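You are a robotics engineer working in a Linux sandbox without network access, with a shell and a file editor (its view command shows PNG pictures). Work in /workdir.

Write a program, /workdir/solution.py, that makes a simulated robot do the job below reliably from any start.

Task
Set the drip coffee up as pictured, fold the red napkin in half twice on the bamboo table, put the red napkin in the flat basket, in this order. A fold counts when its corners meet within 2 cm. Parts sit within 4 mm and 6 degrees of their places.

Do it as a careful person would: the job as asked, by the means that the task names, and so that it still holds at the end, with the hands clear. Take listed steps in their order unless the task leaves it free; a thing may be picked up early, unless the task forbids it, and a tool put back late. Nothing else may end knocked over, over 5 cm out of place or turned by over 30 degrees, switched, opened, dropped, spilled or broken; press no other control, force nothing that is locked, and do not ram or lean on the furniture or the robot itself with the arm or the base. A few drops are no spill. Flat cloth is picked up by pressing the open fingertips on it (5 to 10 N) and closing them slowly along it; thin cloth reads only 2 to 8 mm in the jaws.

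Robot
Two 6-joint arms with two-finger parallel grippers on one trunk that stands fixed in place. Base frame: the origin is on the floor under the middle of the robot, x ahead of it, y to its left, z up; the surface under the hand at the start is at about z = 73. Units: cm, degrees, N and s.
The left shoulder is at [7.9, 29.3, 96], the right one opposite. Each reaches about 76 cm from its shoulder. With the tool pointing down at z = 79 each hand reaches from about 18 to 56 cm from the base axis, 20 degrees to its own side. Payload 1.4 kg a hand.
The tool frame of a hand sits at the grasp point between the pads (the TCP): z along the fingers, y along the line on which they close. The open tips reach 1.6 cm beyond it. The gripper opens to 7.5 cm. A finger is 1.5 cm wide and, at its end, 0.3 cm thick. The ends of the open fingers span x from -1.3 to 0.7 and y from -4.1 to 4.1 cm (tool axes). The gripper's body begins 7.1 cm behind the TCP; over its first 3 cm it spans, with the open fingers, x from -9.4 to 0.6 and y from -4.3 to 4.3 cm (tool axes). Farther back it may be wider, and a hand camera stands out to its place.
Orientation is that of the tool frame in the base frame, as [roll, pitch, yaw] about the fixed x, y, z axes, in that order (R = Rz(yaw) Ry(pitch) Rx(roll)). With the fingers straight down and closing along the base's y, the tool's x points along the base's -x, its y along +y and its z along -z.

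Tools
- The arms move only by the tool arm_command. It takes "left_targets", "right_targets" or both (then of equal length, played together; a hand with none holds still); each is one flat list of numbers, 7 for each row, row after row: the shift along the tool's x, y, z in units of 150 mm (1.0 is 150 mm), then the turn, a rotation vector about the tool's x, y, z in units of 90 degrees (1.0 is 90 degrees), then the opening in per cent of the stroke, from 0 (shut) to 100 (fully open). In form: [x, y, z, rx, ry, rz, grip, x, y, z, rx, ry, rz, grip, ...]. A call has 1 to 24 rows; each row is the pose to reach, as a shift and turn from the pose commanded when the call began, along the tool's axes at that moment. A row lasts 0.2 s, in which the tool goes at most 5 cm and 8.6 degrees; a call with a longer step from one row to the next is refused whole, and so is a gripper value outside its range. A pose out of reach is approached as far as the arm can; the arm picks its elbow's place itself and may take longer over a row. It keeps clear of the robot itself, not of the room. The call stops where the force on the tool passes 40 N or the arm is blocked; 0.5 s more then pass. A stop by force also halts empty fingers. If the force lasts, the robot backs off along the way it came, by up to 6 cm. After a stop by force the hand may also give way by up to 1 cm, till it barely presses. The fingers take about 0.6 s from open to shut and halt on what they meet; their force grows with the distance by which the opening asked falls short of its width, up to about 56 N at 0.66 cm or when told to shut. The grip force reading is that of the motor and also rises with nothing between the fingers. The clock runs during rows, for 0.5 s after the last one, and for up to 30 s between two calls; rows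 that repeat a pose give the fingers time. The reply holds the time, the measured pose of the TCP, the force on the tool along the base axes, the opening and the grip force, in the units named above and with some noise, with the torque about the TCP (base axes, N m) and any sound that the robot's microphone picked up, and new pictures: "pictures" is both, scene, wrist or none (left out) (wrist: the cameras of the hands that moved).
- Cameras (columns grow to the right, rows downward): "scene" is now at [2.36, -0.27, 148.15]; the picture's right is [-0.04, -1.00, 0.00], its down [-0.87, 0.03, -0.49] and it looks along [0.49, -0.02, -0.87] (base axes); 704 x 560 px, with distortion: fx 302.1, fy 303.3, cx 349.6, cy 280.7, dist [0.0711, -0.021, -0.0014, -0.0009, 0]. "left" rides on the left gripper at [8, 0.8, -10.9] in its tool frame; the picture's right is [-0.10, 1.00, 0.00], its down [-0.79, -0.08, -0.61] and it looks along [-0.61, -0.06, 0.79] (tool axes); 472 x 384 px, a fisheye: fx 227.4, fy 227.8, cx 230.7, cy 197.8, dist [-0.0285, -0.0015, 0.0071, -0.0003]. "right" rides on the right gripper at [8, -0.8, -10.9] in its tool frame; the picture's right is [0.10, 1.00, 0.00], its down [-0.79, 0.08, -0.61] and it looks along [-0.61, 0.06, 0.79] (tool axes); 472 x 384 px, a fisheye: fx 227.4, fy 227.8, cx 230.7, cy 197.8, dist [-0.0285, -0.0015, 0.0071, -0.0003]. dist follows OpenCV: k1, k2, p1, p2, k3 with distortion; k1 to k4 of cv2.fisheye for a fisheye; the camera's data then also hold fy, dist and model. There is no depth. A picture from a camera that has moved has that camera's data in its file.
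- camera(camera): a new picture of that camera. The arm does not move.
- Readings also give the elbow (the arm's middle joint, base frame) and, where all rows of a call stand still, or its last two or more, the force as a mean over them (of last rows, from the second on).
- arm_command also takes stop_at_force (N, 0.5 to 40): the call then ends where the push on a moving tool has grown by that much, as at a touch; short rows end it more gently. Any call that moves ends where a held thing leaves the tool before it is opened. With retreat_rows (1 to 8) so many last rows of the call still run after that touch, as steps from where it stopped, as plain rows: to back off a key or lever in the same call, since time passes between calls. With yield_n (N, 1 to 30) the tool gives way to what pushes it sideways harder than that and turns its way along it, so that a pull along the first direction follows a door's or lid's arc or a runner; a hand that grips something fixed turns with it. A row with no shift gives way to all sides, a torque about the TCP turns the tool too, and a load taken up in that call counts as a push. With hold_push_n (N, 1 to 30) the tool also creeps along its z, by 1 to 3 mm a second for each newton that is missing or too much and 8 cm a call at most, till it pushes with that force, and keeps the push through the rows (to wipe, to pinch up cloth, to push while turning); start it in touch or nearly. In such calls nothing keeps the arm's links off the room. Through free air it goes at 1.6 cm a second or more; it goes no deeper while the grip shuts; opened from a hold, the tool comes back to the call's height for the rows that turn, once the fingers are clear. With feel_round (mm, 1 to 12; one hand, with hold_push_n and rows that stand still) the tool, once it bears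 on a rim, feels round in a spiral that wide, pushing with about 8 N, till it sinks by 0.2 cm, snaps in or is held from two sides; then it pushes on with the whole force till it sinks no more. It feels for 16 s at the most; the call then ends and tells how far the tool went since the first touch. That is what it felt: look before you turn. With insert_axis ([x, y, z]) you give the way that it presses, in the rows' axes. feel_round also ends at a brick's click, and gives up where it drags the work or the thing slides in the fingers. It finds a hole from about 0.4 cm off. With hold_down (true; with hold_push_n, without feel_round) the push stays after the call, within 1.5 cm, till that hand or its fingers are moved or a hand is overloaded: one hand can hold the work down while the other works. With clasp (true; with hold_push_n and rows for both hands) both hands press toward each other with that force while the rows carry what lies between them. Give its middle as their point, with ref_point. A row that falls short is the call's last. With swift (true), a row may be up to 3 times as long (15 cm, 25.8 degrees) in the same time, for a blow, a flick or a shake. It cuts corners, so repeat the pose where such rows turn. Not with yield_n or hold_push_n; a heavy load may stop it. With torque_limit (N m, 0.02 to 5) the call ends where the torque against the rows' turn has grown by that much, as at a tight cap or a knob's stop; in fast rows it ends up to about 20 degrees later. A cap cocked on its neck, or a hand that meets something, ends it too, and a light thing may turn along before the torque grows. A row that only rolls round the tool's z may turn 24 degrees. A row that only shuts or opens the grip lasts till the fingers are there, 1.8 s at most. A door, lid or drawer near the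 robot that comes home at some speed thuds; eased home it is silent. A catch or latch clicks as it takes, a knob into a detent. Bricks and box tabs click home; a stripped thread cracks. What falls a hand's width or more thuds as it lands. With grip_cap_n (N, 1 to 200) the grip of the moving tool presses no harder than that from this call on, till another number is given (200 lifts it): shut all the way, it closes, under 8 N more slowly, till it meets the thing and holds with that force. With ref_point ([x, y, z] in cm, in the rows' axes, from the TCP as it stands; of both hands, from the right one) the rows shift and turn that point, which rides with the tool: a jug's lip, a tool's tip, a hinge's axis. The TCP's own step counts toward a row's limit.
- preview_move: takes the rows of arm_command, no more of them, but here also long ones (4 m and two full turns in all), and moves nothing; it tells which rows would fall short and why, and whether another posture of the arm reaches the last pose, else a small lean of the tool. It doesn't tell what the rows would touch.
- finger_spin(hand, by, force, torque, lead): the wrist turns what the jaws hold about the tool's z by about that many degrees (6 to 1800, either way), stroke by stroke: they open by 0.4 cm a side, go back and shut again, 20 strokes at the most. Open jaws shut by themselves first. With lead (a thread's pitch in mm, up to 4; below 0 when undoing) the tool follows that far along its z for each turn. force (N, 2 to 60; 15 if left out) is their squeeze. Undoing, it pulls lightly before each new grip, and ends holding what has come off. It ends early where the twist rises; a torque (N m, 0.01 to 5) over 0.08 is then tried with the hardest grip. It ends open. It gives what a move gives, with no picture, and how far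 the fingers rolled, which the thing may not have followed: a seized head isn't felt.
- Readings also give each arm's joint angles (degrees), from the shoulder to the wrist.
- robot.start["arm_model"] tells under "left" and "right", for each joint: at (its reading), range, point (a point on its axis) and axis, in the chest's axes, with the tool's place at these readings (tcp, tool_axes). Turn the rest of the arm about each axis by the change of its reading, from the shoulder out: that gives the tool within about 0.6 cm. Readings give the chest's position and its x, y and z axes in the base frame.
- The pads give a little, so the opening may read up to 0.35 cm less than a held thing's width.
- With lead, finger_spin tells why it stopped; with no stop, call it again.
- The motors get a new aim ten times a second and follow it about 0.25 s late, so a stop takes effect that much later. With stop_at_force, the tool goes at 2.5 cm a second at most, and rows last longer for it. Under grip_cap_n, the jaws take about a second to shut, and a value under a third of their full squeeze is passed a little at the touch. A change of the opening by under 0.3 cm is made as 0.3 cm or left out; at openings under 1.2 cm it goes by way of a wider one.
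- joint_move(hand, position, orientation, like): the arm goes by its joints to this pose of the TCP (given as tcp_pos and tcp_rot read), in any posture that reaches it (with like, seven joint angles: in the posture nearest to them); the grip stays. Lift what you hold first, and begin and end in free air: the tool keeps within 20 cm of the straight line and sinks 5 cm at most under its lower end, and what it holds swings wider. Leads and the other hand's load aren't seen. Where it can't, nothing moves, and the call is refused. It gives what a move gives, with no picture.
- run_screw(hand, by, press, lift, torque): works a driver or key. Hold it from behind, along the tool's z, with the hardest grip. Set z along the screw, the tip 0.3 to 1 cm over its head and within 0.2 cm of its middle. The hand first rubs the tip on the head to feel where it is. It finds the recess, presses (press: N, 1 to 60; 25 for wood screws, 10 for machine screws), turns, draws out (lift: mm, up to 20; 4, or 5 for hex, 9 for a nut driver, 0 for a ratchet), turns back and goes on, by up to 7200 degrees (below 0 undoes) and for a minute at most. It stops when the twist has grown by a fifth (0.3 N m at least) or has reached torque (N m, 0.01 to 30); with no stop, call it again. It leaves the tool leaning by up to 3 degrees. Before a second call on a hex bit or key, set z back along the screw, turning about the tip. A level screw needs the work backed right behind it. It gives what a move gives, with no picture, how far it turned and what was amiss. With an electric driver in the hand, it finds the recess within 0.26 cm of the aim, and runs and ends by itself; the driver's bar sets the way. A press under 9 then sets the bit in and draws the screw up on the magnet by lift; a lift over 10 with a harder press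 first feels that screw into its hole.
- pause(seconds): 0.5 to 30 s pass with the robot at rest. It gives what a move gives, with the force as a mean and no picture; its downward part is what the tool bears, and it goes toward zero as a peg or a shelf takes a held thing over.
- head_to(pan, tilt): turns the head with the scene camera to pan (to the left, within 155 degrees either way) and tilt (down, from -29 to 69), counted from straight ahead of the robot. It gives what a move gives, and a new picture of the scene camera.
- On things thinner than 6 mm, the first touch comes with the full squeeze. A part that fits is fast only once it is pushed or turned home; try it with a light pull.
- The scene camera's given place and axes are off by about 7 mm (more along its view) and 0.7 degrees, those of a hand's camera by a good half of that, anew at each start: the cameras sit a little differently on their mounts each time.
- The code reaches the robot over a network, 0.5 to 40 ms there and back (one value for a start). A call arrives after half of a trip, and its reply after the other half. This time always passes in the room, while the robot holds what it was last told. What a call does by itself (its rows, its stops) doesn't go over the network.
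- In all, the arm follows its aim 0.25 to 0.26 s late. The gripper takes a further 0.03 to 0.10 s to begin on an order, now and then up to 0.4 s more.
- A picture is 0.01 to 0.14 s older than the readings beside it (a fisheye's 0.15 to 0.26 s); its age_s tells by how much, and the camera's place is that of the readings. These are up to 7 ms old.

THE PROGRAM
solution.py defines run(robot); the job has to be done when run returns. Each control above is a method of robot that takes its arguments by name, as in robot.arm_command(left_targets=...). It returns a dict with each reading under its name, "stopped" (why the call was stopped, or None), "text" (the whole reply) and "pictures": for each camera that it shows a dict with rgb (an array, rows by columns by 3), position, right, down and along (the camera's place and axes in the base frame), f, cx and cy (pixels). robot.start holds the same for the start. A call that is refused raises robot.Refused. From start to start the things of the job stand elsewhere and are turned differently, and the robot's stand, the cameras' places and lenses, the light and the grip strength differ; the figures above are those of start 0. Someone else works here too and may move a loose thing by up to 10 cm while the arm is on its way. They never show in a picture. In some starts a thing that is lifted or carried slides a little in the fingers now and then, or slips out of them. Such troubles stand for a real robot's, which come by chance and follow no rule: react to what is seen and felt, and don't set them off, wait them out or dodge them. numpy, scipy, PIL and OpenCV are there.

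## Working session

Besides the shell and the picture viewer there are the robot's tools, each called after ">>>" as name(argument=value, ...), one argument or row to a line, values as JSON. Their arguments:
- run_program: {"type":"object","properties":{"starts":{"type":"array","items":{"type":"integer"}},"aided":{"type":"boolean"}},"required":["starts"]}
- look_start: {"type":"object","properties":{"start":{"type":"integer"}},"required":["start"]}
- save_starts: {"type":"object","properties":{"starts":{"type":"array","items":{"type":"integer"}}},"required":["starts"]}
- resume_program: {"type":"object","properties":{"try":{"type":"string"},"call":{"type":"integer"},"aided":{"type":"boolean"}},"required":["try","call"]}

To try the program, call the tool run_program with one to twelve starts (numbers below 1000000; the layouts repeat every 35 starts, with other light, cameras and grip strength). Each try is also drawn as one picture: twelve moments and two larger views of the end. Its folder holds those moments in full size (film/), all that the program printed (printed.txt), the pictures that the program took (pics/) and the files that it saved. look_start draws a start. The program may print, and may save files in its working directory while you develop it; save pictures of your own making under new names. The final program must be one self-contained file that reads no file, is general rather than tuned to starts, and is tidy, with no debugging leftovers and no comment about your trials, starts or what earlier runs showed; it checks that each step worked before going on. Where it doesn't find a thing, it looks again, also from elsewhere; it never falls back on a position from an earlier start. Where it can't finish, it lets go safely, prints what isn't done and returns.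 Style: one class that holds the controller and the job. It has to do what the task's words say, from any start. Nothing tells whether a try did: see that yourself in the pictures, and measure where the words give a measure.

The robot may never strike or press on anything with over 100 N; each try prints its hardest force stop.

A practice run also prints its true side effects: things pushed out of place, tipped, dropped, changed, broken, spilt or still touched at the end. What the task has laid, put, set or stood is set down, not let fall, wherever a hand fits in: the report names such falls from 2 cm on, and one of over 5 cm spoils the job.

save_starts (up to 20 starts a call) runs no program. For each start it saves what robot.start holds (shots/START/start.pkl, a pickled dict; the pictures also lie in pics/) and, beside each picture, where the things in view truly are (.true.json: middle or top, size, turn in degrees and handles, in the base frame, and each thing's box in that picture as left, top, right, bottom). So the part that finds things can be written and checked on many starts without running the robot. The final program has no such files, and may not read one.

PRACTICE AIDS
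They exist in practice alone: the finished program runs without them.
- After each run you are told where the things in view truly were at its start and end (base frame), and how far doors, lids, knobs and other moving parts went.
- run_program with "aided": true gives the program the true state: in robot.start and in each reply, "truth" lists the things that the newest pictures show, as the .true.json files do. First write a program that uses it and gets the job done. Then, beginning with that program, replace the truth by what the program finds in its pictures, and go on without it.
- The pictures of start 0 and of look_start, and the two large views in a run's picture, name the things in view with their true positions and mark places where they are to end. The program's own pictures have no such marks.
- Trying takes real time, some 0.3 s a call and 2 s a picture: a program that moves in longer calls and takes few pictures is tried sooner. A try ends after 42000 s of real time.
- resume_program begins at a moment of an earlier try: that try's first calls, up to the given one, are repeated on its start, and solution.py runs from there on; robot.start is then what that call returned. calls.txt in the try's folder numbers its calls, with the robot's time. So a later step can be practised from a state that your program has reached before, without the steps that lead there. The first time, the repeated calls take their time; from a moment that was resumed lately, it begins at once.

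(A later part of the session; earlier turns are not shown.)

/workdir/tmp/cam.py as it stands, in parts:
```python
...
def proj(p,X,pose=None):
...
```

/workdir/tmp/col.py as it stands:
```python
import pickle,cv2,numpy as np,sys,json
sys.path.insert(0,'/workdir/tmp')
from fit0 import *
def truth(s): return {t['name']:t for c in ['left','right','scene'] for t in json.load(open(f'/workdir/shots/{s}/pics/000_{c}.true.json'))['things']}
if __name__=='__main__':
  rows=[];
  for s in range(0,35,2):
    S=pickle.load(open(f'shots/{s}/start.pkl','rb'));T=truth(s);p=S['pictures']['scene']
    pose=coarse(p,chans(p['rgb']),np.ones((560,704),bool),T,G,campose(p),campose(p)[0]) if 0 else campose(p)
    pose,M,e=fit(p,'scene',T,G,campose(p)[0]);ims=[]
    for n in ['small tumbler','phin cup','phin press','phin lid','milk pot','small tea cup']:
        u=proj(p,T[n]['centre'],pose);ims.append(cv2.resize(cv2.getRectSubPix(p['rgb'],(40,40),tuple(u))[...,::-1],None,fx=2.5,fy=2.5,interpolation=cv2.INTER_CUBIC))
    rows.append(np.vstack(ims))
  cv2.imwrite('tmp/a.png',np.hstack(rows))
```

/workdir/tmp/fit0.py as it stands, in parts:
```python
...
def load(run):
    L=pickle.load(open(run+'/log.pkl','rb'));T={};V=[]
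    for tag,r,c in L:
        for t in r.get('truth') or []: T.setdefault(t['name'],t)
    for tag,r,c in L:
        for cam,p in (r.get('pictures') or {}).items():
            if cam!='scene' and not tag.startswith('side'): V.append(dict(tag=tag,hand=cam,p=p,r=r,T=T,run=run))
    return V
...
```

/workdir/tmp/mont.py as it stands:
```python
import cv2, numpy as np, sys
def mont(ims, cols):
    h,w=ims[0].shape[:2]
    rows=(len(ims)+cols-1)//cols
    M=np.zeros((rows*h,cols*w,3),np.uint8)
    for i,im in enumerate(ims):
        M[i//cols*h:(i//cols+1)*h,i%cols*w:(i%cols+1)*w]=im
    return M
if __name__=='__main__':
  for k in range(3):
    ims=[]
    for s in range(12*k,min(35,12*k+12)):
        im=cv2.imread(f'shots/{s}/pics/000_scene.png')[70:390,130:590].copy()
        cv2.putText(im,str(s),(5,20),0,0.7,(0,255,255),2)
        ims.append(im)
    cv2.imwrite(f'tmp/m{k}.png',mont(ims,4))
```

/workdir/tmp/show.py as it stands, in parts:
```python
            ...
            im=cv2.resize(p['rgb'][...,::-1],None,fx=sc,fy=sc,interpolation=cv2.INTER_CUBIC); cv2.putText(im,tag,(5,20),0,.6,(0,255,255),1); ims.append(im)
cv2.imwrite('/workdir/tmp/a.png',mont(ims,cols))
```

```bash
cd /workdir && cat > tmp/base2.py <<'E'
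import os, time, pickle, numpy as np, cv2
from scipy.spatial.transform import Rotation as Ro
np.set_printoptions(precision=1,suppress=True,linewidth=200)
def Rx(a): a=np.radians(a);c,s=np.cos(a),np.sin(a);return np.array([[1,0,0],[0,c,-s],[0,s,c]])
def Ry(a): a=np.radians(a);c,s=np.cos(a),np.sin(a);return np.array([[c,0,s],[0,1,0],[-s,0,c]])
def Rz(a): a=np.radians(a);c,s=np.cos(a),np.sin(a);return np.array([[c,-s,0],[s,c,0],[0,0,1]])
DOWN=np.diag([-1,1,-1.])
def ori(yaw,lean=0): return Rz(yaw)@Ry(-lean)@DOWN
def rv(R): return Ro.from_matrix(R).as_rotvec(degrees=True)
def rm(v): return Ro.from_rotvec(v,degrees=True).as_matrix()
T0=np.array([[0,0,1],[0,1,0],[-1,0,0.]])
SG={'left':-1,'right':1}
LO=np.array([-148,-88,2,-88,2,-118]);HI=np.array([173,118,175,88,178,118])
def ik(h,p,R):
    s=SG[h];F=R@T0.T
    w=np.asarray(p)-F@[16.63,0,-4.4]-[6,-30*s,96.]
    a=np.degrees(np.arctan2(w[1],w[0]))
    G=Rz(-a)@F
    yaw=np.degrees(np.arcsin(np.clip(G[1,0],-1,1)));pit=np.degrees(np.arctan2(-G[2,0],G[0,0]))
    H=Rz(-yaw)@Ry(-pit)@G;roll=np.degrees(np.arctan2(H[2,1],H[1,1]))
    r=np.hypot(w[0],w[1])-2-7.4*np.cos(np.radians(pit));z=w[2]+7.4*np.sin(np.radians(pit))
    L1=26.4;L2=np.hypot(24.5,6);d=np.hypot(r,z)
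    c=(d*d-L1*L1-L2*L2)/(2*L1*L2)
    if abs(c)>1: return None
    e=np.arccos(c)
    q2=np.degrees(np.arctan2(r,z)-np.arctan2(L2*np.sin(e),L1+L2*np.cos(e)))
    q3=np.degrees(e)+np.degrees(np.arctan2(6,24.5))
    return np.array([s*a,q2,q3,pit-q2-(q3-90),90-s*yaw,s*roll])
def ok(q,m=3,el=35): return q is not None and np.all(q>LO+m) and np.all(q<HI-m) and q[2]>el
def reach(h,p,R):
    """lean R outward (radially) as little as needed"""
    d=np.array([p[0]-6,p[1]+30*SG[h],0.]);d/=np.linalg.norm(d);ax=np.cross(d,[0,0,1])
    for l in range(0,60,2):
        Q=rm(ax*l)@R
        if ok(ik(h,p,Q)): return Q
    return R
def V(*a): return np.array([x for v in a for x in np.atleast_1d(v)],float)
class B:
    def __init__(s,robot):
        s.r=robot; s.f=open('out.txt','w'); s.last=robot.start; s.log=[]
        s.cmd={h:s.pose(h) for h in SG}; s.grip={h:(100 if s.last[h+'_finger_gap']>7.2 else 0 if s.last[h+'_finger_force']>5 else s.last[h+'_finger_gap']/.075) for h in SG}
        s.truth={}; s.note(robot.start,'start')
    def P(s,*a): print(*a,file=s.f,flush=True)
    def pose(s,h): return np.array(s.last[h+'_tcp_pos']),Ro.from_euler('xyz',s.last[h+'_tcp_rot'],degrees=True).as_matrix()
    def note(s,r,tag):
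        if 'right_tcp_pos' in r: s.last=r
        for t in r.get('truth') or []: s.truth[t['name']]=t
        s.log.append((tag,dict(r,wall=time.time()),dict(s.cmd)))
        return r
    def play(s,rows,tag='',**kw):
        n=len(next(iter(rows.values())))
        for a in range(0,n,24):
            args={}
            for h,L in rows.items():
                p0,R0=s.cmd[h]
                args[h+'_targets']=[float(x) for p,R,g in L[a:a+24] for x in V(R0.T@(p-p0)/15,rv(R0.T@R)/90,g)]
            k=dict(kw); k['pictures']=kw.get('pictures','none') if a+24>=n else 'none'
            r=s.r.arm_command(**args,**k)
            for h,L in rows.items(): p,R,g=L[a:a+24][-1]; s.cmd[h]=(p,R); s.grip[h]=g
            s.note(r,tag)
            if r['stopped']: break
        for h in rows:
            pm,Rm=s.pose(h);p,R=s.cmd[h]
            s.P(int(time.time())%10000,tag,h[0],'t',r['clock'],'at',pm,'err',pm-p,'rot',rv(Rm@R.T),'F',r[h+'_force'],'gap',r[h+'_finger_gap'],r[h+'_finger_force'],(r['stopped'] or '')[:50])
        return r
    def path(s,ways,v=4,w=8,hold=0,nmin=1,tag='',**kw):
        """ways: list of {hand:(p,R,grip)}; None keeps"""
        H=sorted({h for W in ways for h in W});cur={h:(*s.cmd[h],s.grip[h]) for h in H};rows={h:[] for h in H}
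        for W in ways:
            to={h:tuple(c if x is None else x for c,x in zip(cur[h],(*W.get(h,()),None,None,None))) for h in H}
            n=max([nmin]+[int(np.ceil(max(np.linalg.norm(to[h][0]-cur[h][0])/v,np.linalg.norm(rv(cur[h][1].T@to[h][1]))/w))) for h in H])
            for h in H:
                (p0,R0,g0),(p1,R1,g1)=cur[h],to[h];a=rv(R0.T@R1)
                rows[h]+=[(p0+(p1-p0)*i/n,R0@rm(a*i/n),g0+(g1-g0)*i/n) for i in range(1,n+1)]
            cur=to
        for h in H: rows[h]+=[rows[h][-1]]*hold
        return s.play(rows,tag,**kw)
    def move(s,h,p=None,R=None,g=None,**kw): return s.path([{h:(None if p is None else V(p),R,g)}],**kw)
    def sync(s,*H,dz=0):
        for h in H: p,R=s.pose(h); s.cmd[h]=(p+[0,0,dz],s.cmd[h][1])
    def look(s,tag,c='scene'):
        s.note(s.r.camera(camera=c),tag); t=s.truth['red napkin']
        s.P('LOOK',tag,np.array(t.get('own_corners')).tolist(),'top',t.get('top_z'),'open',t.get('lies_open'),{k:v for k,v in t.items() if k not in('name','centre','corners','own_corners','top_z','lies_open','box')})
        return np.array(t['own_corners'])
    def park(s,H=('left','right'),**kw):
        s.path([{h:(V(22,-40*SG[h],100),ori(-20*SG[h]),None) for h in H}],v=4.8,w=8.4,tag='park',**kw)
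    def save(s): pickle.dump(s.log,open('log.pkl','wb'))
def which(robot,starts):
    import re
    t=[t for t in robot.start['truth'] if t['name']=='red napkin'][0]['centre']
    return min(starts,key=lambda k:np.hypot(NAP[k][0]-t[0],NAP[k][1]-t[1]))
E
python3 - <<'E' >> tmp/base2.py
import sys
sys.path.insert(0,'/workdir/tmp')
from col import truth
print('NAP=',{s:truth(s)['red napkin']['centre'][:2] for s in range(35)})
E
cat > tmp/e1.py <<'E'
VAR={6:dict(ax='x',gap=50,inn=1.6,side=2.0),7:dict(ax='y',gap=50,inn=1.3,side=3.0),12:dict(ax='x',gap=35,inn=1.6,side=2.0),
     21:dict(ax='x',gap=60,inn=1.0,side=2.0),9:dict(ax='d',gap=45,inn=1.8,side=1.8),1:dict(ax='y',gap=35,inn=1.3,side=2.5)}
def run(robot):
    k=which(robot,VAR);v=VAR[k];b=B(robot);b.P(k,v,os.getcwd())
    try: go(b,v)
    finally: b.save()
def go(b,v):
    b.park();b.note(b.r.head_to(pan=5,tilt=60),'head');C=b.look('c0')
    o=np.argsort(C[:,0]);near=sorted(o[:2],key=lambda i:-C[i,1]);far=sorted(o[2:],key=lambda i:-C[i,1])
    ey=C[near[0]]-C[near[1]];ey[2]=0;ey/=np.linalg.norm(ey);ex=V(ey[1],-ey[0],0);a=np.degrees(np.arctan2(ex[1],ex[0]))
    G={};R={}
    for h,i in zip(('left','right'),near):
        G[h]=V(C[i,:2],0)+v['inn']*ex+SG[h]*v['side']*ey
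        R[h]=ori(a+SG[h]*{'x':90,'y':0,'d':135-180}[v['ax']]*(1))
        if v['ax']=='d': R[h]=ori(a+SG[h]*-45)
    at=lambda z,g=None,d=0:{h:(G[h]+V(0,0,z)+d,R[h],g) for h in SG}
    b.path([at(90,v['gap']),at(76.5)],hold=1,tag='hover',pictures='wrist')
    b.path([{h:(b.cmd[h][0]+G[h]+V(0,0,75.2)-b.pose(h)[0],) for h in SG}],hold=1,tag='fix')
    b.path([at(0) and {h:() for h in SG}],nmin=6,hold_push_n=7,tag='press')
    b.path([{h:(None,None,0) for h in SG}],nmin=10,hold_push_n=7,tag='pinch',pictures='wrist')
    b.sync(*SG,dz=-1)
    b.path([at(79,None,0*ex)],v=2,tag='lift',pictures='wrist');C=b.look('lift')
    edge=b.truth['bamboo table']['top'][0]-34.5
    pull=max(0,C[far,0].mean()-(edge+19))
    b.path([at(81,None,-(pull-1.5)*ex)],v=2,tag='pull');C=b.look('pull')
    E={h:V(C[i,:2],0)-v['inn']*0.5*ex+SG[h]*v['side']*ey for h,i in zip(('left','right'),far)}
    S={h:b.cmd[h][0]*[1,1,0] for h in SG};W=[]
    for f,z in [(.2,85),(.45,87.5),(.7,84),(.9,79),(1,76.3)]:
        W.append({h:(p:=S[h]+(E[h]-S[h])*f+V(0,0,z),reach(h,p,R[h])) for h in SG})
    b.path(W[:2],v=2.5,tag='mid');b.look('mid')
    b.path(W[2:],v=2.5,hold=1,tag='over',pictures='wrist');b.look('over')
    b.path([{h:(None,None,45) for h in SG}],nmin=4,hold=1,tag='open',pictures='wrist')
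    b.path([{h:(p:=b.cmd[h][0]+V(0,0,8),reach(h,p,R[h])) for h in SG}],v=2.5,tag='up',pictures='wrist')
    b.park();b.look('fold1')
E
cat tmp/base2.py tmp/e1.py > solution.py
```

```text
(no output)
```

>>> run_program(
  starts=[6,7,12,21,9,1],
  aided=true,
)

```text
start 6: the program ran to its end; ended at 31 s after 19 calls; force stops 0; side effects: none; picture: runs/009_start6/film.png
truly, at the start (base frame, cm): coffee server middle [56.1, -22.8, 73.9], turned -94.0 degrees; small tumbler middle [38.5, -13.8, 76.9], turned -152.0 degrees; phin cup middle [31.0, -23.6, 76.0], turned -172.0 degrees; phin press middle [29.7, -13.2, 75.0], turned -174.0 degrees; phin lid middle [42.5, -23.5, 74.5], turned -86.0 degrees; milk pot middle [33.9, -31.6, 75.3], turned -95.0 degrees; small tea cup middle [42.5, -32.3, 75.1], turned -91.0 degrees; red napkin middle [45.2, 7.6, 73.0], its own corners [[29.3, 23.1, 73.1], [29.8, -7.2, 73.1], [60.2, -7.3, 73.1], [59.6, 23.0, 73.1]], 100% lying open; bamboo table top [60.0, 21.5, 73.0], turned -90.0 degrees; guest basket top [42.6, -47.4, 73.4], turned -85.0 degrees; flat basket middle [42.6, -47.4, 74.2], turned -85.0 degrees; coffee leaflet middle [75.3, -23.4, 86.3], turned -90.0 degrees
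truly, at the end (base frame, cm): coffee server middle [56.1, -22.8, 73.9], turned -94.0 degrees; small tumbler middle [38.5, -13.8, 76.9], turned -152.0 degrees; phin cup middle [31.0, -23.6, 76.0], turned -172.0 degrees; phin press middle [29.7, -13.2, 75.0], turned -174.0 degrees; phin lid middle [42.5, -23.5, 74.5], turned -86.0 degrees; milk pot middle [33.9, -31.6, 75.3], turned -95.0 degrees; small tea cup middle [42.5, -32.3, 75.1], turned -91.0 degrees; red napkin middle [38.9, 6.8, 73.2], its own corners [[47.8, 21.3, 74.3], [45.5, -7.8, 74.5], [44.9, -7.9, 73.1], [44.4, 22.3, 73.1]], 53% lying open; bamboo table top [60.0, 21.5, 73.0], turned -90.0 degrees; guest basket top [42.6, -47.4, 73.4], turned -85.0 degrees; flat basket middle [42.6, -47.4, 74.2], turned -85.0 degrees; teal t-shirt middle [51.6, 50.5, 73.2], its own corners (two of the hem, then the upper outer ends) [[29.7, 32.3, 73.2], [27.3, 65.5, 73.2], [61.3, 76.5, 73.3], [64.8, 26.2, 73.3]], the middle of its top edge [71.8, 52.0, 73.2], 100% lying open

start 7: the program ran to its end; ended at 26 s after 19 calls; force stops 0; side effects: none; picture: runs/009_start7/film.png
truly, at the start (base frame, cm): coffee server middle [51.9, -24.5, 73.9], turned -72.0 degrees; small tumbler middle [37.8, -15.2, 76.9], turned -92.0 degrees; phin cup middle [28.8, -23.8, 76.0], turned -84.0 degrees; phin press middle [27.2, -12.2, 75.0], turned -81.0 degrees; phin lid middle [37.8, -23.9, 74.5], turned -89.0 degrees; milk pot middle [26.5, -32.3, 75.3], turned -83.0 degrees; small tea cup middle [36.4, -32.7, 75.1], turned -111.0 degrees; red napkin middle [37.5, 6.6, 73.0], its own corners [[22.8, 23.2, 73.1], [21.0, -7.0, 73.1], [51.3, -9.3, 73.1], [53.0, 20.9, 73.1]], 100% lying open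; bamboo table top [55.0, 21.5, 73.0], turned -90.0 degrees; guest basket top [35.7, -47.6, 73.4], turned -91.0 degrees; flat basket middle [35.7, -47.6, 74.2], turned -91.0 degrees
truly, at the end (base frame, cm): coffee server middle [51.9, -24.5, 73.9], turned -72.0 degrees; small tumbler middle [37.8, -15.2, 76.9], turned -92.0 degrees; phin cup middle [28.8, -23.8, 76.0], turned -84.0 degrees; phin press middle [27.2, -12.2, 75.0], turned -81.0 degrees; phin lid middle [37.8, -23.9, 74.5], turned -89.0 degrees; milk pot middle [26.5, -32.3, 75.3], turned -83.0 degrees; small tea cup middle [36.4, -32.7, 75.1], turned -111.0 degrees; red napkin middle [37.3, 6.3, 73.0], its own corners [[22.3, 22.6, 73.1], [21.2, -7.3, 73.1], [51.3, -9.4, 73.1], [52.6, 20.8, 73.1]], 100% lying open; bamboo table top [55.0, 21.5, 73.0], turned -90.0 degrees; guest basket top [35.7, -47.6, 73.4], turned -91.0 degrees; flat basket middle [35.7, -47.6, 74.2], turned -91.0 degrees; teal t-shirt middle [46.6, 50.6, 73.2], its own corners (two of the hem, then the upper outer ends) [[24.7, 32.3, 73.2], [22.3, 65.5, 73.2], [56.3, 76.5, 73.3], [59.8, 26.2, 73.3]], the middle of its top edge [66.8, 52.0, 73.2], 100% lying open

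start 12: the program ran to its end; ended at 40 s after 19 calls; force stops 0; side effects: none; picture: runs/009_start12/film.png
truly, at the start (base frame, cm): coffee server middle [61.4, -17.6, 73.9], turned -85.0 degrees; small tumbler middle [43.5, -9.9, 76.9], turned 165.0 degrees; phin cup middle [38.9, -18.8, 76.0], turned 0.0 degrees; phin press middle [32.5, -11.2, 75.0], turned -7.0 degrees; phin lid middle [47.8, -19.0, 74.5], turned -90.0 degrees; milk pot middle [34.2, -27.9, 75.3], turned 20.0 degrees; small tea cup middle [43.3, -27.2, 75.1], turned -78.0 degrees; red napkin middle [48.7, 11.4, 73.0], its own corners [[33.3, 27.4, 73.1], [32.8, -2.9, 73.1], [63.2, -3.9, 73.1], [63.6, 26.3, 73.1]], 100% lying open; bamboo table top [65.0, 26.5, 73.0], turned -90.0 degrees; guest basket top [46.0, -42.3, 73.4], turned -90.0 degrees; flat basket middle [46.0, -42.3, 74.2], turned -90.0 degrees
truly, at the end (base frame, cm): coffee server middle [61.4, -17.6, 73.9], turned -85.0 degrees; small tumbler middle [43.5, -9.9, 76.9], turned 165.0 degrees; phin cup middle [38.9, -18.8, 76.0], turned 0.0 degrees; phin press middle [32.5, -11.2, 75.0], turned -7.0 degrees; phin lid middle [47.8, -19.0, 74.5], turned -90.0 degrees; milk pot middle [34.2, -27.9, 75.3], turned 20.0 degrees; small tea cup middle [43.3, -27.2, 75.1], turned -78.0 degrees; red napkin middle [48.8, 11.4, 73.0], its own corners [[33.5, 27.2, 73.1], [33.1, -2.7, 73.1], [63.1, -3.9, 73.1], [63.6, 26.3, 73.1]], 100% lying open; bamboo table top [65.0, 26.5, 73.0], turned -90.0 degrees; guest basket top [46.0, -42.3, 73.4], turned -90.0 degrees; flat basket middle [46.0, -42.3, 74.2], turned -90.0 degrees

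start 21: the program ran to its end; ended at 34 s after 19 calls; force stops 0; side effects: none; picture: runs/009_start21/film.png
truly, at the start (base frame, cm): coffee server middle [59.7, -15.0, 73.9], turned -89.0 degrees; small tumbler middle [47.1, -10.2, 76.9], turned -113.0 degrees; phin cup middle [37.8, -18.5, 76.0], turned -93.0 degrees; phin press middle [36.2, -9.0, 75.0], turned 55.0 degrees; phin lid middle [47.8, -19.0, 74.5], turned -90.0 degrees; milk pot middle [37.2, -26.2, 75.3], turned -87.0 degrees; small tea cup middle [44.1, -26.6, 75.1], turned 98.0 degrees; red napkin middle [47.5, 12.2, 73.0], its own corners [[31.3, 27.3, 73.1], [32.4, -2.9, 73.1], [62.8, -2.3, 73.1], [61.6, 27.9, 73.1]], 100% lying open; bamboo table top [65.0, 26.5, 73.0], turned -90.0 degrees; guest basket top [47.9, -42.0, 73.4], turned -85.0 degrees; flat basket middle [47.9, -42.0, 74.2], turned -85.0 degrees
truly, at the end (base frame, cm): coffee server middle [59.7, -15.0, 73.9], turned -89.0 degrees; small tumbler middle [47.1, -10.2, 76.9], turned -113.0 degrees; phin cup middle [37.8, -18.5, 76.0], turned -93.0 degrees; phin press middle [36.2, -9.0, 75.0], turned 55.0 degrees; phin lid middle [47.8, -19.0, 74.5], turned -90.0 degrees; milk pot middle [37.2, -26.2, 75.3], turned -87.0 degrees; small tea cup middle [44.1, -26.6, 75.1], turned 98.0 degrees; red napkin middle [46.8, 12.3, 73.0], its own corners [[30.8, 27.1, 73.1], [32.0, -2.7, 73.1], [62.1, -2.3, 73.1], [60.8, 28.0, 73.1]], 100% lying open; bamboo table top [65.0, 26.5, 73.0], turned -90.0 degrees; guest basket top [47.9, -42.0, 73.4], turned -85.0 degrees; flat basket middle [47.9, -42.0, 74.2], turned -85.0 degrees

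start 9: the program ran to its end; ended at 32 s after 19 calls; force stops 0; side effects: none; picture: runs/009_start9/film.png
truly, at the start (base frame, cm): coffee server middle [64.5, -24.0, 73.9], turned -90.0 degrees; small tumbler middle [50.0, -13.8, 76.9], turned -97.0 degrees; phin cup middle [43.4, -23.8, 76.0], turned -170.0 degrees; phin press middle [40.1, -12.7, 75.0], turned -91.0 degrees; phin lid middle [52.5, -22.0, 74.5], turned -80.0 degrees; milk pot middle [40.1, -34.0, 75.3], turned -90.0 degrees; small tea cup middle [51.0, -32.2, 75.1], turned -83.0 degrees; red napkin middle [53.2, 6.3, 73.0], its own corners [[39.0, 23.4, 73.1], [36.3, -6.7, 73.1], [66.5, -10.1, 73.1], [69.2, 20.0, 73.1]], 100% lying open; bamboo table top [70.0, 21.5, 73.0], turned -90.0 degrees; guest basket top [54.0, -48.4, 73.4], turned -94.0 degrees; flat basket middle [54.0, -48.4, 74.2], turned -94.0 degrees
truly, at the end (base frame, cm): coffee server middle [64.5, -24.0, 73.9], turned -90.0 degrees; small tumbler middle [50.0, -13.8, 76.9], turned -97.0 degrees; phin cup middle [43.4, -23.8, 76.0], turned -170.0 degrees; phin press middle [40.1, -12.7, 75.0], turned -91.0 degrees; phin lid middle [52.5, -22.0, 74.5], turned -80.0 degrees; milk pot middle [40.1, -34.0, 75.3], turned -90.0 degrees; small tea cup middle [51.0, -32.2, 75.1], turned -83.0 degrees; red napkin middle [52.0, 5.4, 73.0], its own corners [[38.3, 21.7, 73.1], [35.6, -7.2, 73.1], [64.9, -11.1, 73.1], [68.1, 19.0, 73.1]], 100% lying open; bamboo table top [70.0, 21.5, 73.0], turned -90.0 degrees; guest basket top [54.0, -48.4, 73.4], turned -94.0 degrees; flat basket middle [54.0, -48.4, 74.2], turned -94.0 degrees

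start 1: the program ran to its end; ended at 40 s after 19 calls; force stops 0; side effects: none; picture: runs/009_start1/film.png
truly, at the start (base frame, cm): coffee server middle [61.7, -20.1, 73.9], turned -80.0 degrees; small tumbler middle [44.4, -10.0, 76.9], turned -99.0 degrees; phin cup middle [39.4, -19.6, 76.0], turned -87.0 degrees; phin press middle [34.0, -7.3, 75.0], turned -93.0 degrees; phin lid middle [48.2, -19.2, 74.5], turned -87.0 degrees; milk pot middle [39.4, -28.5, 75.3], turned -84.0 degrees; small tea cup middle [48.8, -27.9, 75.1], turned -84.0 degrees; red napkin middle [52.0, 11.3, 73.0], its own corners [[34.8, 25.3, 73.1], [38.0, -4.8, 73.1], [68.2, -2.1, 73.1], [65.0, 27.9, 73.1]], 100% lying open; bamboo table top [65.0, 26.5, 73.0], turned -90.0 degrees; guest basket top [48.1, -43.2, 73.4], turned -91.0 degrees; flat basket middle [48.1, -43.2, 74.2], turned -91.0 degrees
truly, at the end (base frame, cm): coffee server middle [61.7, -20.1, 73.9], turned -80.0 degrees; small tumbler middle [44.4, -10.0, 76.9], turned -99.0 degrees; phin cup middle [39.4, -19.6, 76.0], turned -87.0 degrees; phin press middle [34.0, -7.3, 75.0], turned -93.0 degrees; phin lid middle [48.2, -19.2, 74.5], turned -87.0 degrees; milk pot middle [39.4, -28.5, 75.3], turned -84.0 degrees; small tea cup middle [48.8, -27.9, 75.1], turned -84.0 degrees; red napkin middle [51.9, 11.3, 73.0], its own corners [[34.9, 25.1, 73.1], [38.0, -4.3, 73.1], [68.0, -2.3, 73.1], [65.0, 27.9, 73.1]], 100% lying open; bamboo table top [65.0, 26.5, 73.0], turned -90.0 degrees; guest basket top [48.1, -43.2, 73.4], turned -91.0 degrees; flat basket middle [48.1, -43.2, 74.2], turned -91.0 degrees
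```

```bash
cd /workdir; cut -c1-200 runs/009_start6/out.txt; for s in 7 12 21 9 1; do echo $s; grep -E "^[0-9]+ (press|pinch|lift) " runs/009_start$s/out.txt | cut -c5-150; done; grep -E "LOOK (lift|mid)" runs/009_start{7,9}/out.txt | cut -c1-200
```

```text
6 {'ax': 'x', 'gap': 50, 'inn': 1.6, 'side': 2.0} /workdir/runs/009_start6
3265 park l t 2.4 at [22.1 40.  99.8] err [ 0.1 -0.  -0.2] rot [ 0.2 -0.   0.1] F [-1.1, -1.0, -0.9] gap 7.5 0.1 
3265 park r t 2.4 at [ 22.2 -40.1  99.9] err [ 0.2 -0.1 -0.1] rot [-0.   0.  -0.2] F [1.8, -0.9, 0.9] gap 7.5 0.0 
LOOK c0 [[29.3, 23.1, 73.1], [29.8, -7.2, 73.1], [60.2, -7.3, 73.1], [59.6, 23.0, 73.1]] top 73.2 open 1.0 {}
3280 hover l t 8.0 at [30.8 21.2 76.8] err [-0.1  0.1  0.3] rot [-0.   0.   0.1] F [0.7, -0.2, -0.1] gap 3.7 0.2 
3280 hover r t 8.0 at [31.4 -5.1 76.8] err [0.  0.1 0.3] rot [ 0.1 -0.1 -0. ] F [-0.6, -0.1, 0.2] gap 3.7 0.1 
3283 fix l t 9.0 at [31.  21.1 75.1] err [-0.1  0.1  0.1] rot [-0.   0.1 -0.1] F [-0.2, -0.1, 0.8] gap 3.7 0.1 
3283 fix r t 9.0 at [31.4 -5.2 75.1] err [0.  0.  0.2] rot [ 0.2 -0.1 -0.1] F [0.7, 0.1, 0.4] gap 3.7 0.1 
3291 press l t 10.7 at [31.1 21.2 74.6] err [ 0.   0.1 -0.3] rot [ 0.1  0.1 -0.1] F [-1.5, 0.1, 8.1] gap 3.71 0.6 
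3291 press r t 10.7 at [31.4 -5.2 74.7] err [ 0.1  0.1 -0.2] rot [ 0.3 -0.2 -0.1] F [-0.5, -0.3, 6.2] gap 3.7 0.7 
3339 pinch l t 17.2 at [31.2 21.4 74.6] err [ 0.1  0.3 -0.3] rot [ 0.8 -0.5  0.1] F [-0.5, -0.6, 7.3] gap 0.16 53.6 
3339 pinch r t 17.2 at [32.  -5.  74.6] err [ 0.7  0.2 -0.3] rot [-0.2 -1.7 -0.1] F [-1.2, -0.7, 8.0] gap 0.19 52.9 
3353 lift l t 18.4 at [30.8 21.  79.1] err [-0.1 -0.1  0.1] rot [ 0.1 -0.2 -0.1] F [0.6, 0.4, -0.7] gap 0.14 53.1 
3353 lift r t 18.4 at [30.8 -5.4 78.2] err [-0.6 -0.2 -0.8] rot [-0.3 -0.4 -0. ] F [0.3, -0.8, -0.1] gap 0.19 53.1 
LOOK lift [[31.1, 22.0, 75.7], [30.7, -6.9, 76.7], [57.2, -7.9, 73.1], [56.9, 22.4, 73.1]] top 78.7 open 0.93 {}
3368 pull l t 20.2 at [19.9 20.7 81.3] err [ 0.  -0.3  0.3] rot [-0.1 -0.3 -0.2] F [0.9, -0.2, 1.1] gap 0.14 52.7 
3368 pull r t 20.2 at [19.8 -5.4 80.4] err [-0.5 -0.1 -0.6] rot [-0.3 -0.2 -0.1] F [0.3, 0.1, 0.2] gap 0.19 53.4 
LOOK pull [[19.9, 21.3, 77.8], [19.5, -6.8, 78.9], [44.9, -7.9, 73.1], [44.5, 22.3, 73.1]] top 80.8 open 0.92 {}
3386 mid l t 21.9 at [30.6 20.6 87.8] err [-0.  -0.1  0.3] rot [ 0.1 -0.2 -0. ] F [0.1, -0.5, 0.2] gap 0.14 53.0 
3386 mid r t 21.9 at [30.2 -5.7 87.1] err [-0.8 -0.1 -0.4] rot [-0.2 -0.5 -0.1] F [-1.7, -1.4, 0.0] gap 0.19 53.1 
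LOOK mid [[31.1, 21.3, 84.4], [30.0, -7.0, 85.6], [44.9, -7.9, 73.1], [44.5, 22.3, 73.1]] top 87.3 open 0.56 {}
3406 over l t 24.3 at [43.5 20.1 76.7] err [-0.3 -0.2  0.4] rot [ 0.2 -0.1 -0. ] F [-1.0, 0.0, 0.1] gap 0.16 53.3 
3406 over r t 24.3 at [43.3 -6.1 76.1] err [-0.8 -0.2 -0.2] rot [-0.4 -0.4 -0.1] F [-0.6, -0.1, -0.2] gap 0.19 52.8 
LOOK over [[43.5, 21.1, 73.2], [43.1, -7.6, 74.7], [44.9, -7.9, 73.1], [44.4, 22.3, 73.1]] top 76.3 open 0.47 {}
3423 open l t 26.6 at [43.6 20.1 76.7] err [-0.2 -0.2  0.4] rot [ 0.  -0.1 -0.1] F [0.3, 0.0, 0.4] gap 3.41 0.1 
3423 open r t 26.6 at [43.4 -6.  76. ] err [-0.7 -0.1 -0.3] rot [ 0.  -0.2 -0.1] F [0.7, 1.1, -0.1] gap 3.39 0.0 
3431 up l t 28.0 at [43.6 20.1 84.3] err [-0.1 -0.1  0. ] rot [ 0.1  0.1 -0.1] F [1.8, -1.1, 0.4] gap 3.41 0.0 
3431 up r t 28.0 at [43.2 -6.2 83.6] err [-0.9 -0.2 -0.7] rot [-0.3  0.2 -0. ] F [-1.6, -0.2, -0.1] gap 3.39 0.0 
3437 park l t 31.4 at [ 21.8  39.8 100.1] err [-0.2 -0.2  0.1] rot [-0.   0.1 -0.1] F [1.3, -0.2, -0.5] gap 3.41 0.1 
3437 park r t 31.4 at [ 21.2 -40.1  99.2] err [-0.8 -0.1 -0.8] rot [-0.1  0.  -0.2] F [0.4, -0.2, 0.4] gap 3.39 0.1 
LOOK fold1 [[47.8, 21.3, 74.3], [45.5, -7.8, 74.5], [44.9, -7.9, 73.1], [44.4, 22.3, 73.1]] top 74.8 open 0.53 {}
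7
 press l t 9.9 at [23.8 19.9 75.2] err [ 0.  -0.5  0.1] rot [-0.8  0.6  0.2] F [1.6, 0.5, 6.0] gap 3.7 0.0 
 press r t 9.9 at [22.5 -4.  74.9] err [-0.1  0.2 -0.3] rot [ 0.4 -0.   0.1] F [0.2, -0.9, 5.3] gap 3.69 0.0 
 pinch l t 13.5 at [23.6 19.8 75. ] err [-0.1 -0.6  0. ] rot [-1.1  1.3  0.3] F [2.5, 0.2, 8.4] gap 0.0 46.2 
 pinch r t 13.5 at [22.5 -3.7 74.8] err [-0.1  0.5 -0.4] rot [1.1 0.5 0.1] F [0.1, -0.1, 8.9] gap 0.0 46.4 
 lift l t 14.6 at [24.  20.2 79.3] err [0.1 0.1 0.3] rot [-0.6  0.2 -0.2] F [0.5, 0.0, -0.4] gap 0.0 45.9 
 lift r t 14.6 at [22.1 -4.7 78.6] err [-0.4 -0.6 -0.4] rot [-0.1  0.6 -0.1] F [1.6, 1.8, -1.1] gap 0.0 46.0 
12
 press l t 10.3 at [35.  25.4 74.7] err [ 0.1 -0.1 -0.4] rot [-0.1 -0.1  0. ] F [-0.8, -1.0, 8.0] gap 2.6 0.2 
 press r t 10.3 at [34.4 -0.9 74.8] err [-0.1  0.2 -0.1] rot [ 0.3 -0.2 -0.1] F [-1.0, -0.3, 6.4] gap 2.6 0.3 
 pinch l t 24.6 at [35.2 25.5 74.6] err [ 0.3  0.1 -0.5] rot [ 0.6 -0.7  0. ] F [-1.1, -1.2, 9.2] gap 0.0 44.6 
 pinch r t 24.6 at [34.8 -0.8 74.7] err [ 0.3  0.3 -0.2] rot [ 0.2 -1.1  0. ] F [-1.4, -0.7, 7.4] gap 0.0 44.7 
 lift l t 25.8 at [34.4 25.6 78.9] err [-0.5  0.2 -0.1] rot [ 0.6 -0.  -0.1] F [-0.2, 1.1, -0.8] gap 0.0 44.8 
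 lift r t 25.8 at [34.2 -1.4 77.8] err [-0.3 -0.5 -1.2] rot [-0.7 -0.4  0.2] F [1.0, 1.1, -0.4] gap 0.0 44.4 
21
 press l t 10.7 at [32.4 25.3 74.7] err [-0.   0.2 -0.4] rot [-0.1 -0.   0.2] F [-1.9, -0.6, 7.6] gap 4.44 0.1 
 press r t 10.7 at [33.3 -0.9 74.6] err [ 0.1  0.2 -0.4] rot [ 0.4 -0.2 -0.3] F [0.4, -1.2, 4.3] gap 4.51 0.2 
 pinch l t 18.5 at [33.  25.3 74.6] err [ 0.6  0.2 -0.5] rot [ 0.7 -1.6  0.3] F [-1.3, 0.7, 8.6] gap 0.0 44.1 
 pinch r t 18.5 at [33.3 -0.9 74.5] err [ 0.   0.2 -0.5] rot [-0.2 -0.5 -0.1] F [-0.6, -0.9, 8.3] gap 0.0 44.0 
 lift l t 19.7 at [31.4 25.5 79. ] err [-0.9  0.2 -0. ] rot [0.7 0.  0.2] F [0.5, -1.1, -0.5] gap 0.0 43.7 
 lift r t 19.7 at [33.2 -1.2 78.1] err [-0.1 -0.3 -0.9] rot [-0.3 -0.4 -0.1] F [0.2, 0.5, -0.5] gap 0.0 44.3 
9
 press l t 9.6 at [40.6 21.4 74.7] err [-0.2 -0.2 -0.1] rot [-0.4  0.  -0.3] F [-0.7, 0.5, 5.4] gap 3.38 0.2 
 press r t 9.6 at [38.2 -5.  75. ] err [-0.   0.3  0.1] rot [ 0.3 -0.   0.2] F [-0.7, -1.5, 4.4] gap 3.38 0.1 
 pinch l t 18.3 at [41.1 21.  74.7] err [ 0.3 -0.6 -0.1] rot [-1.7 -0.6 -0.1] F [0.1, 0.5, 8.1] gap 0.0 44.6 
 pinch r t 18.3 at [39.1 -4.1 74.8] err [ 0.8  1.2 -0. ] rot [ 2.7 -1.5 -0. ] F [0.4, -0.6, 7.0] gap 0.0 44.8 
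 lift l t 19.4 at [40.  21.8 78.3] err [-0.6  0.3 -0.7] rot [-0.7  0.2  0. ] F [0.7, -0.1, 0.0] gap 0.0 44.2 
 lift r t 19.4 at [37.4 -6.  78. ] err [-0.8 -0.9 -1. ] rot [ 0.5  0.4 -0.1] F [1.5, 1.2, -0.7] gap 0.0 44.4 
1
 press l t 9.7 at [36.4 22.9 74.6] err [ 0.1 -0.  -0.4] rot [-0.1 -0.1  0.1] F [-0.8, 0.2, 6.5] gap 2.69 0.5 
 press r t 9.7 at [39.1 -2.1 74.9] err [ 0.3  0.2 -0. ] rot [ 0.3 -0.5  0. ] F [-1.0, -0.4, 3.3] gap 2.62 0.0 
 pinch l t 23.8 at [36.4 22.9 74.5] err [ 0.1 -0.  -0.4] rot [ 0.2 -0.3  0.1] F [-0.3, -0.6, 7.6] gap 0.17 0.0 
 pinch r t 23.8 at [39.2 -2.  74.8] err [ 0.4  0.4 -0.1] rot [ 0.6 -0.4  0.1] F [0.0, -0.7, 7.7] gap 0.2 0.0 
 lift l t 25.4 at [36.2 22.9 78.7] err [-0.2 -0.  -0.3] rot [-0.   0.1  0.1] F [1.4, -0.2, -0.1] gap 0.0 44.6 
 lift r t 25.4 at [38.6 -2.5 77.6] err [-0.4 -0.3 -1.4] rot [-0.   0.3  0.1] F [2.0, 2.0, -0.8] gap 0.0 44.0 
runs/009_start7/out.txt:LOOK lift [[22.3, 22.6, 73.1], [21.2, -7.3, 73.1], [51.3, -9.4, 73.1], [52.6, 20.8, 73.1]] top 73.2 open 1.0 {}
runs/009_start7/out.txt:LOOK mid [[22.3, 22.6, 73.1], [21.2, -7.3, 73.1], [51.3, -9.4, 73.1], [52.6, 20.8, 73.1]] top 73.2 open 1.0 {}
runs/009_start9/out.txt:LOOK lift [[38.0, 21.8, 73.1], [35.5, -7.1, 73.1], [65.4, -10.5, 73.1], [67.8, 19.7, 73.1]] top 73.6 open 1.0 {}
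runs/009_start9/out.txt:LOOK mid [[38.0, 21.8, 73.1], [35.5, -7.1, 73.1], [65.4, -10.5, 73.1], [67.8, 19.7, 73.1]] top 73.6 open 1.0 {}
```

View /workdir/runs/009_start6/film.png

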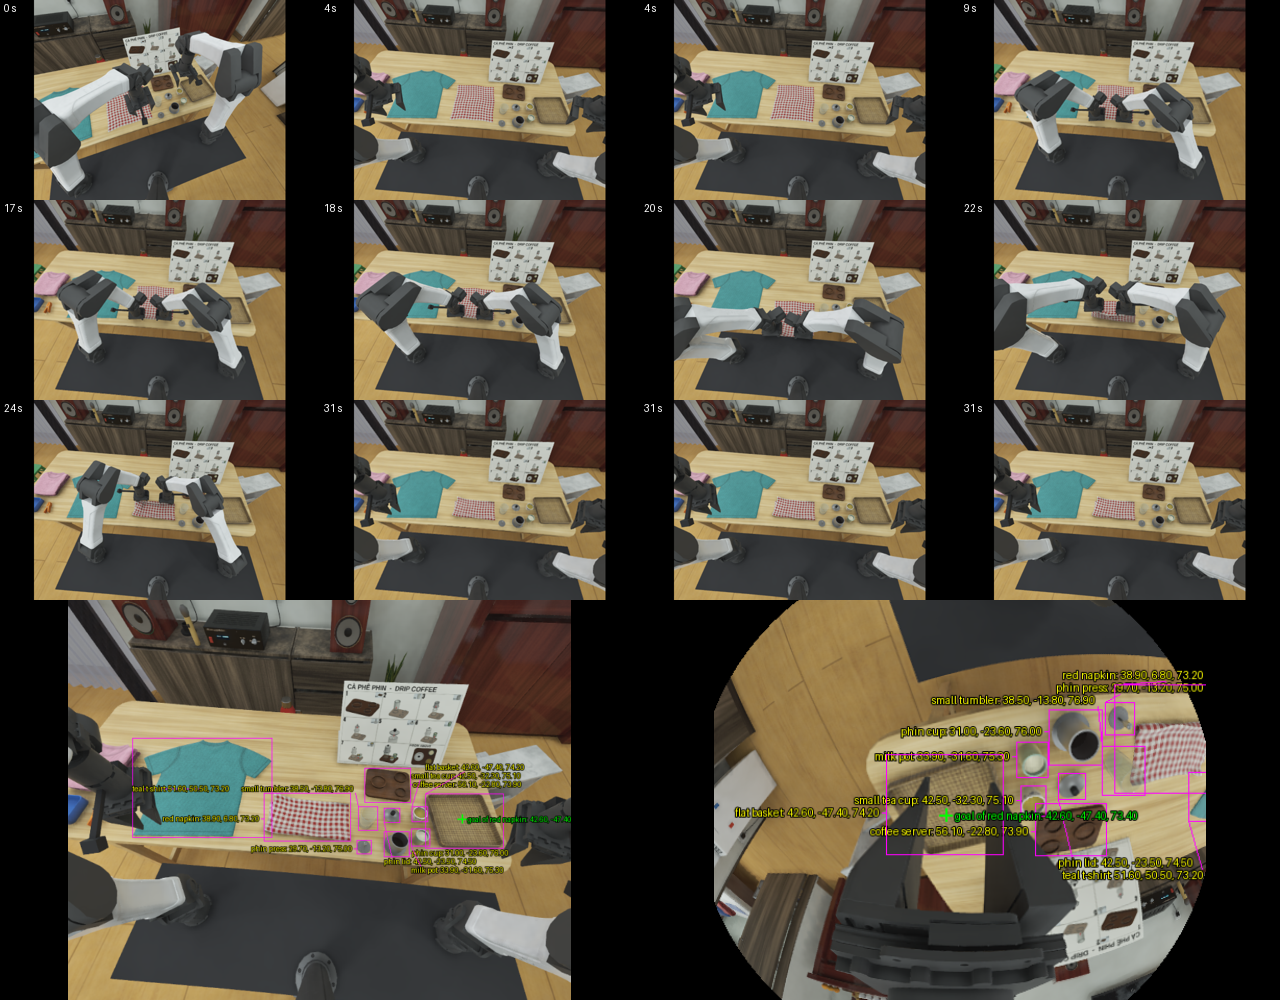

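```bash
cd /workdir && cat > tmp/sh2.py <<'E'
import sys,pickle,cv2,numpy as np
sys.path.insert(0,'/workdir/tmp')
from mont import mont
# usage: sh2.py run starts(comma) cols scale tag:cam ...
ims=[];sc=float(sys.argv[4])
for st in sys.argv[2].split(','):
    L=pickle.load(open(f'/workdir/runs/{sys.argv[1]}_start{st}/log.pkl','rb'))
    for tag,r,c in L:
        for cam,p in (r.get('pictures') or {}).items():
            if f'{tag}:{cam[0]}' in sys.argv[5:]:
                im=p['rgb'][...,::-1]
                if cam=='scene':
                    from cam import proj
                    t=[t for t in r['truth'] if t['name']=='red napkin'][0];u=proj(p,t['centre'])
                    im=cv2.resize(cv2.getRectSubPix(np.ascontiguousarray(im),(160,125),tuple(u)),(320,250),interpolation=cv2.INTER_CUBIC)
                else: im=im[30:280,70:390][::-1,::-1]
                im=cv2.resize(im,None,fx=sc,fy=sc,interpolation=cv2.INTER_CUBIC); cv2.putText(im,f'{st} {tag}:{cam[0]}',(5,15),0,.5,(0,255,255),1); ims.append(im)
cv2.imwrite('/workdir/tmp/a.png',mont(ims,int(sys.argv[3])))
E
python3 tmp/sh2.py 009 6 4 1.2 hover:l hover:r pinch:l pinch:r lift:l lift:r over:l over:r open:l open:r up:l up:r; cp tmp/a.png tmp/b.png;  python3 tmp/sh2.py 009 7,12,21,9 4 1.2 hover:l hover:r pinch:l pinch:r
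```

```text
(no output)
```

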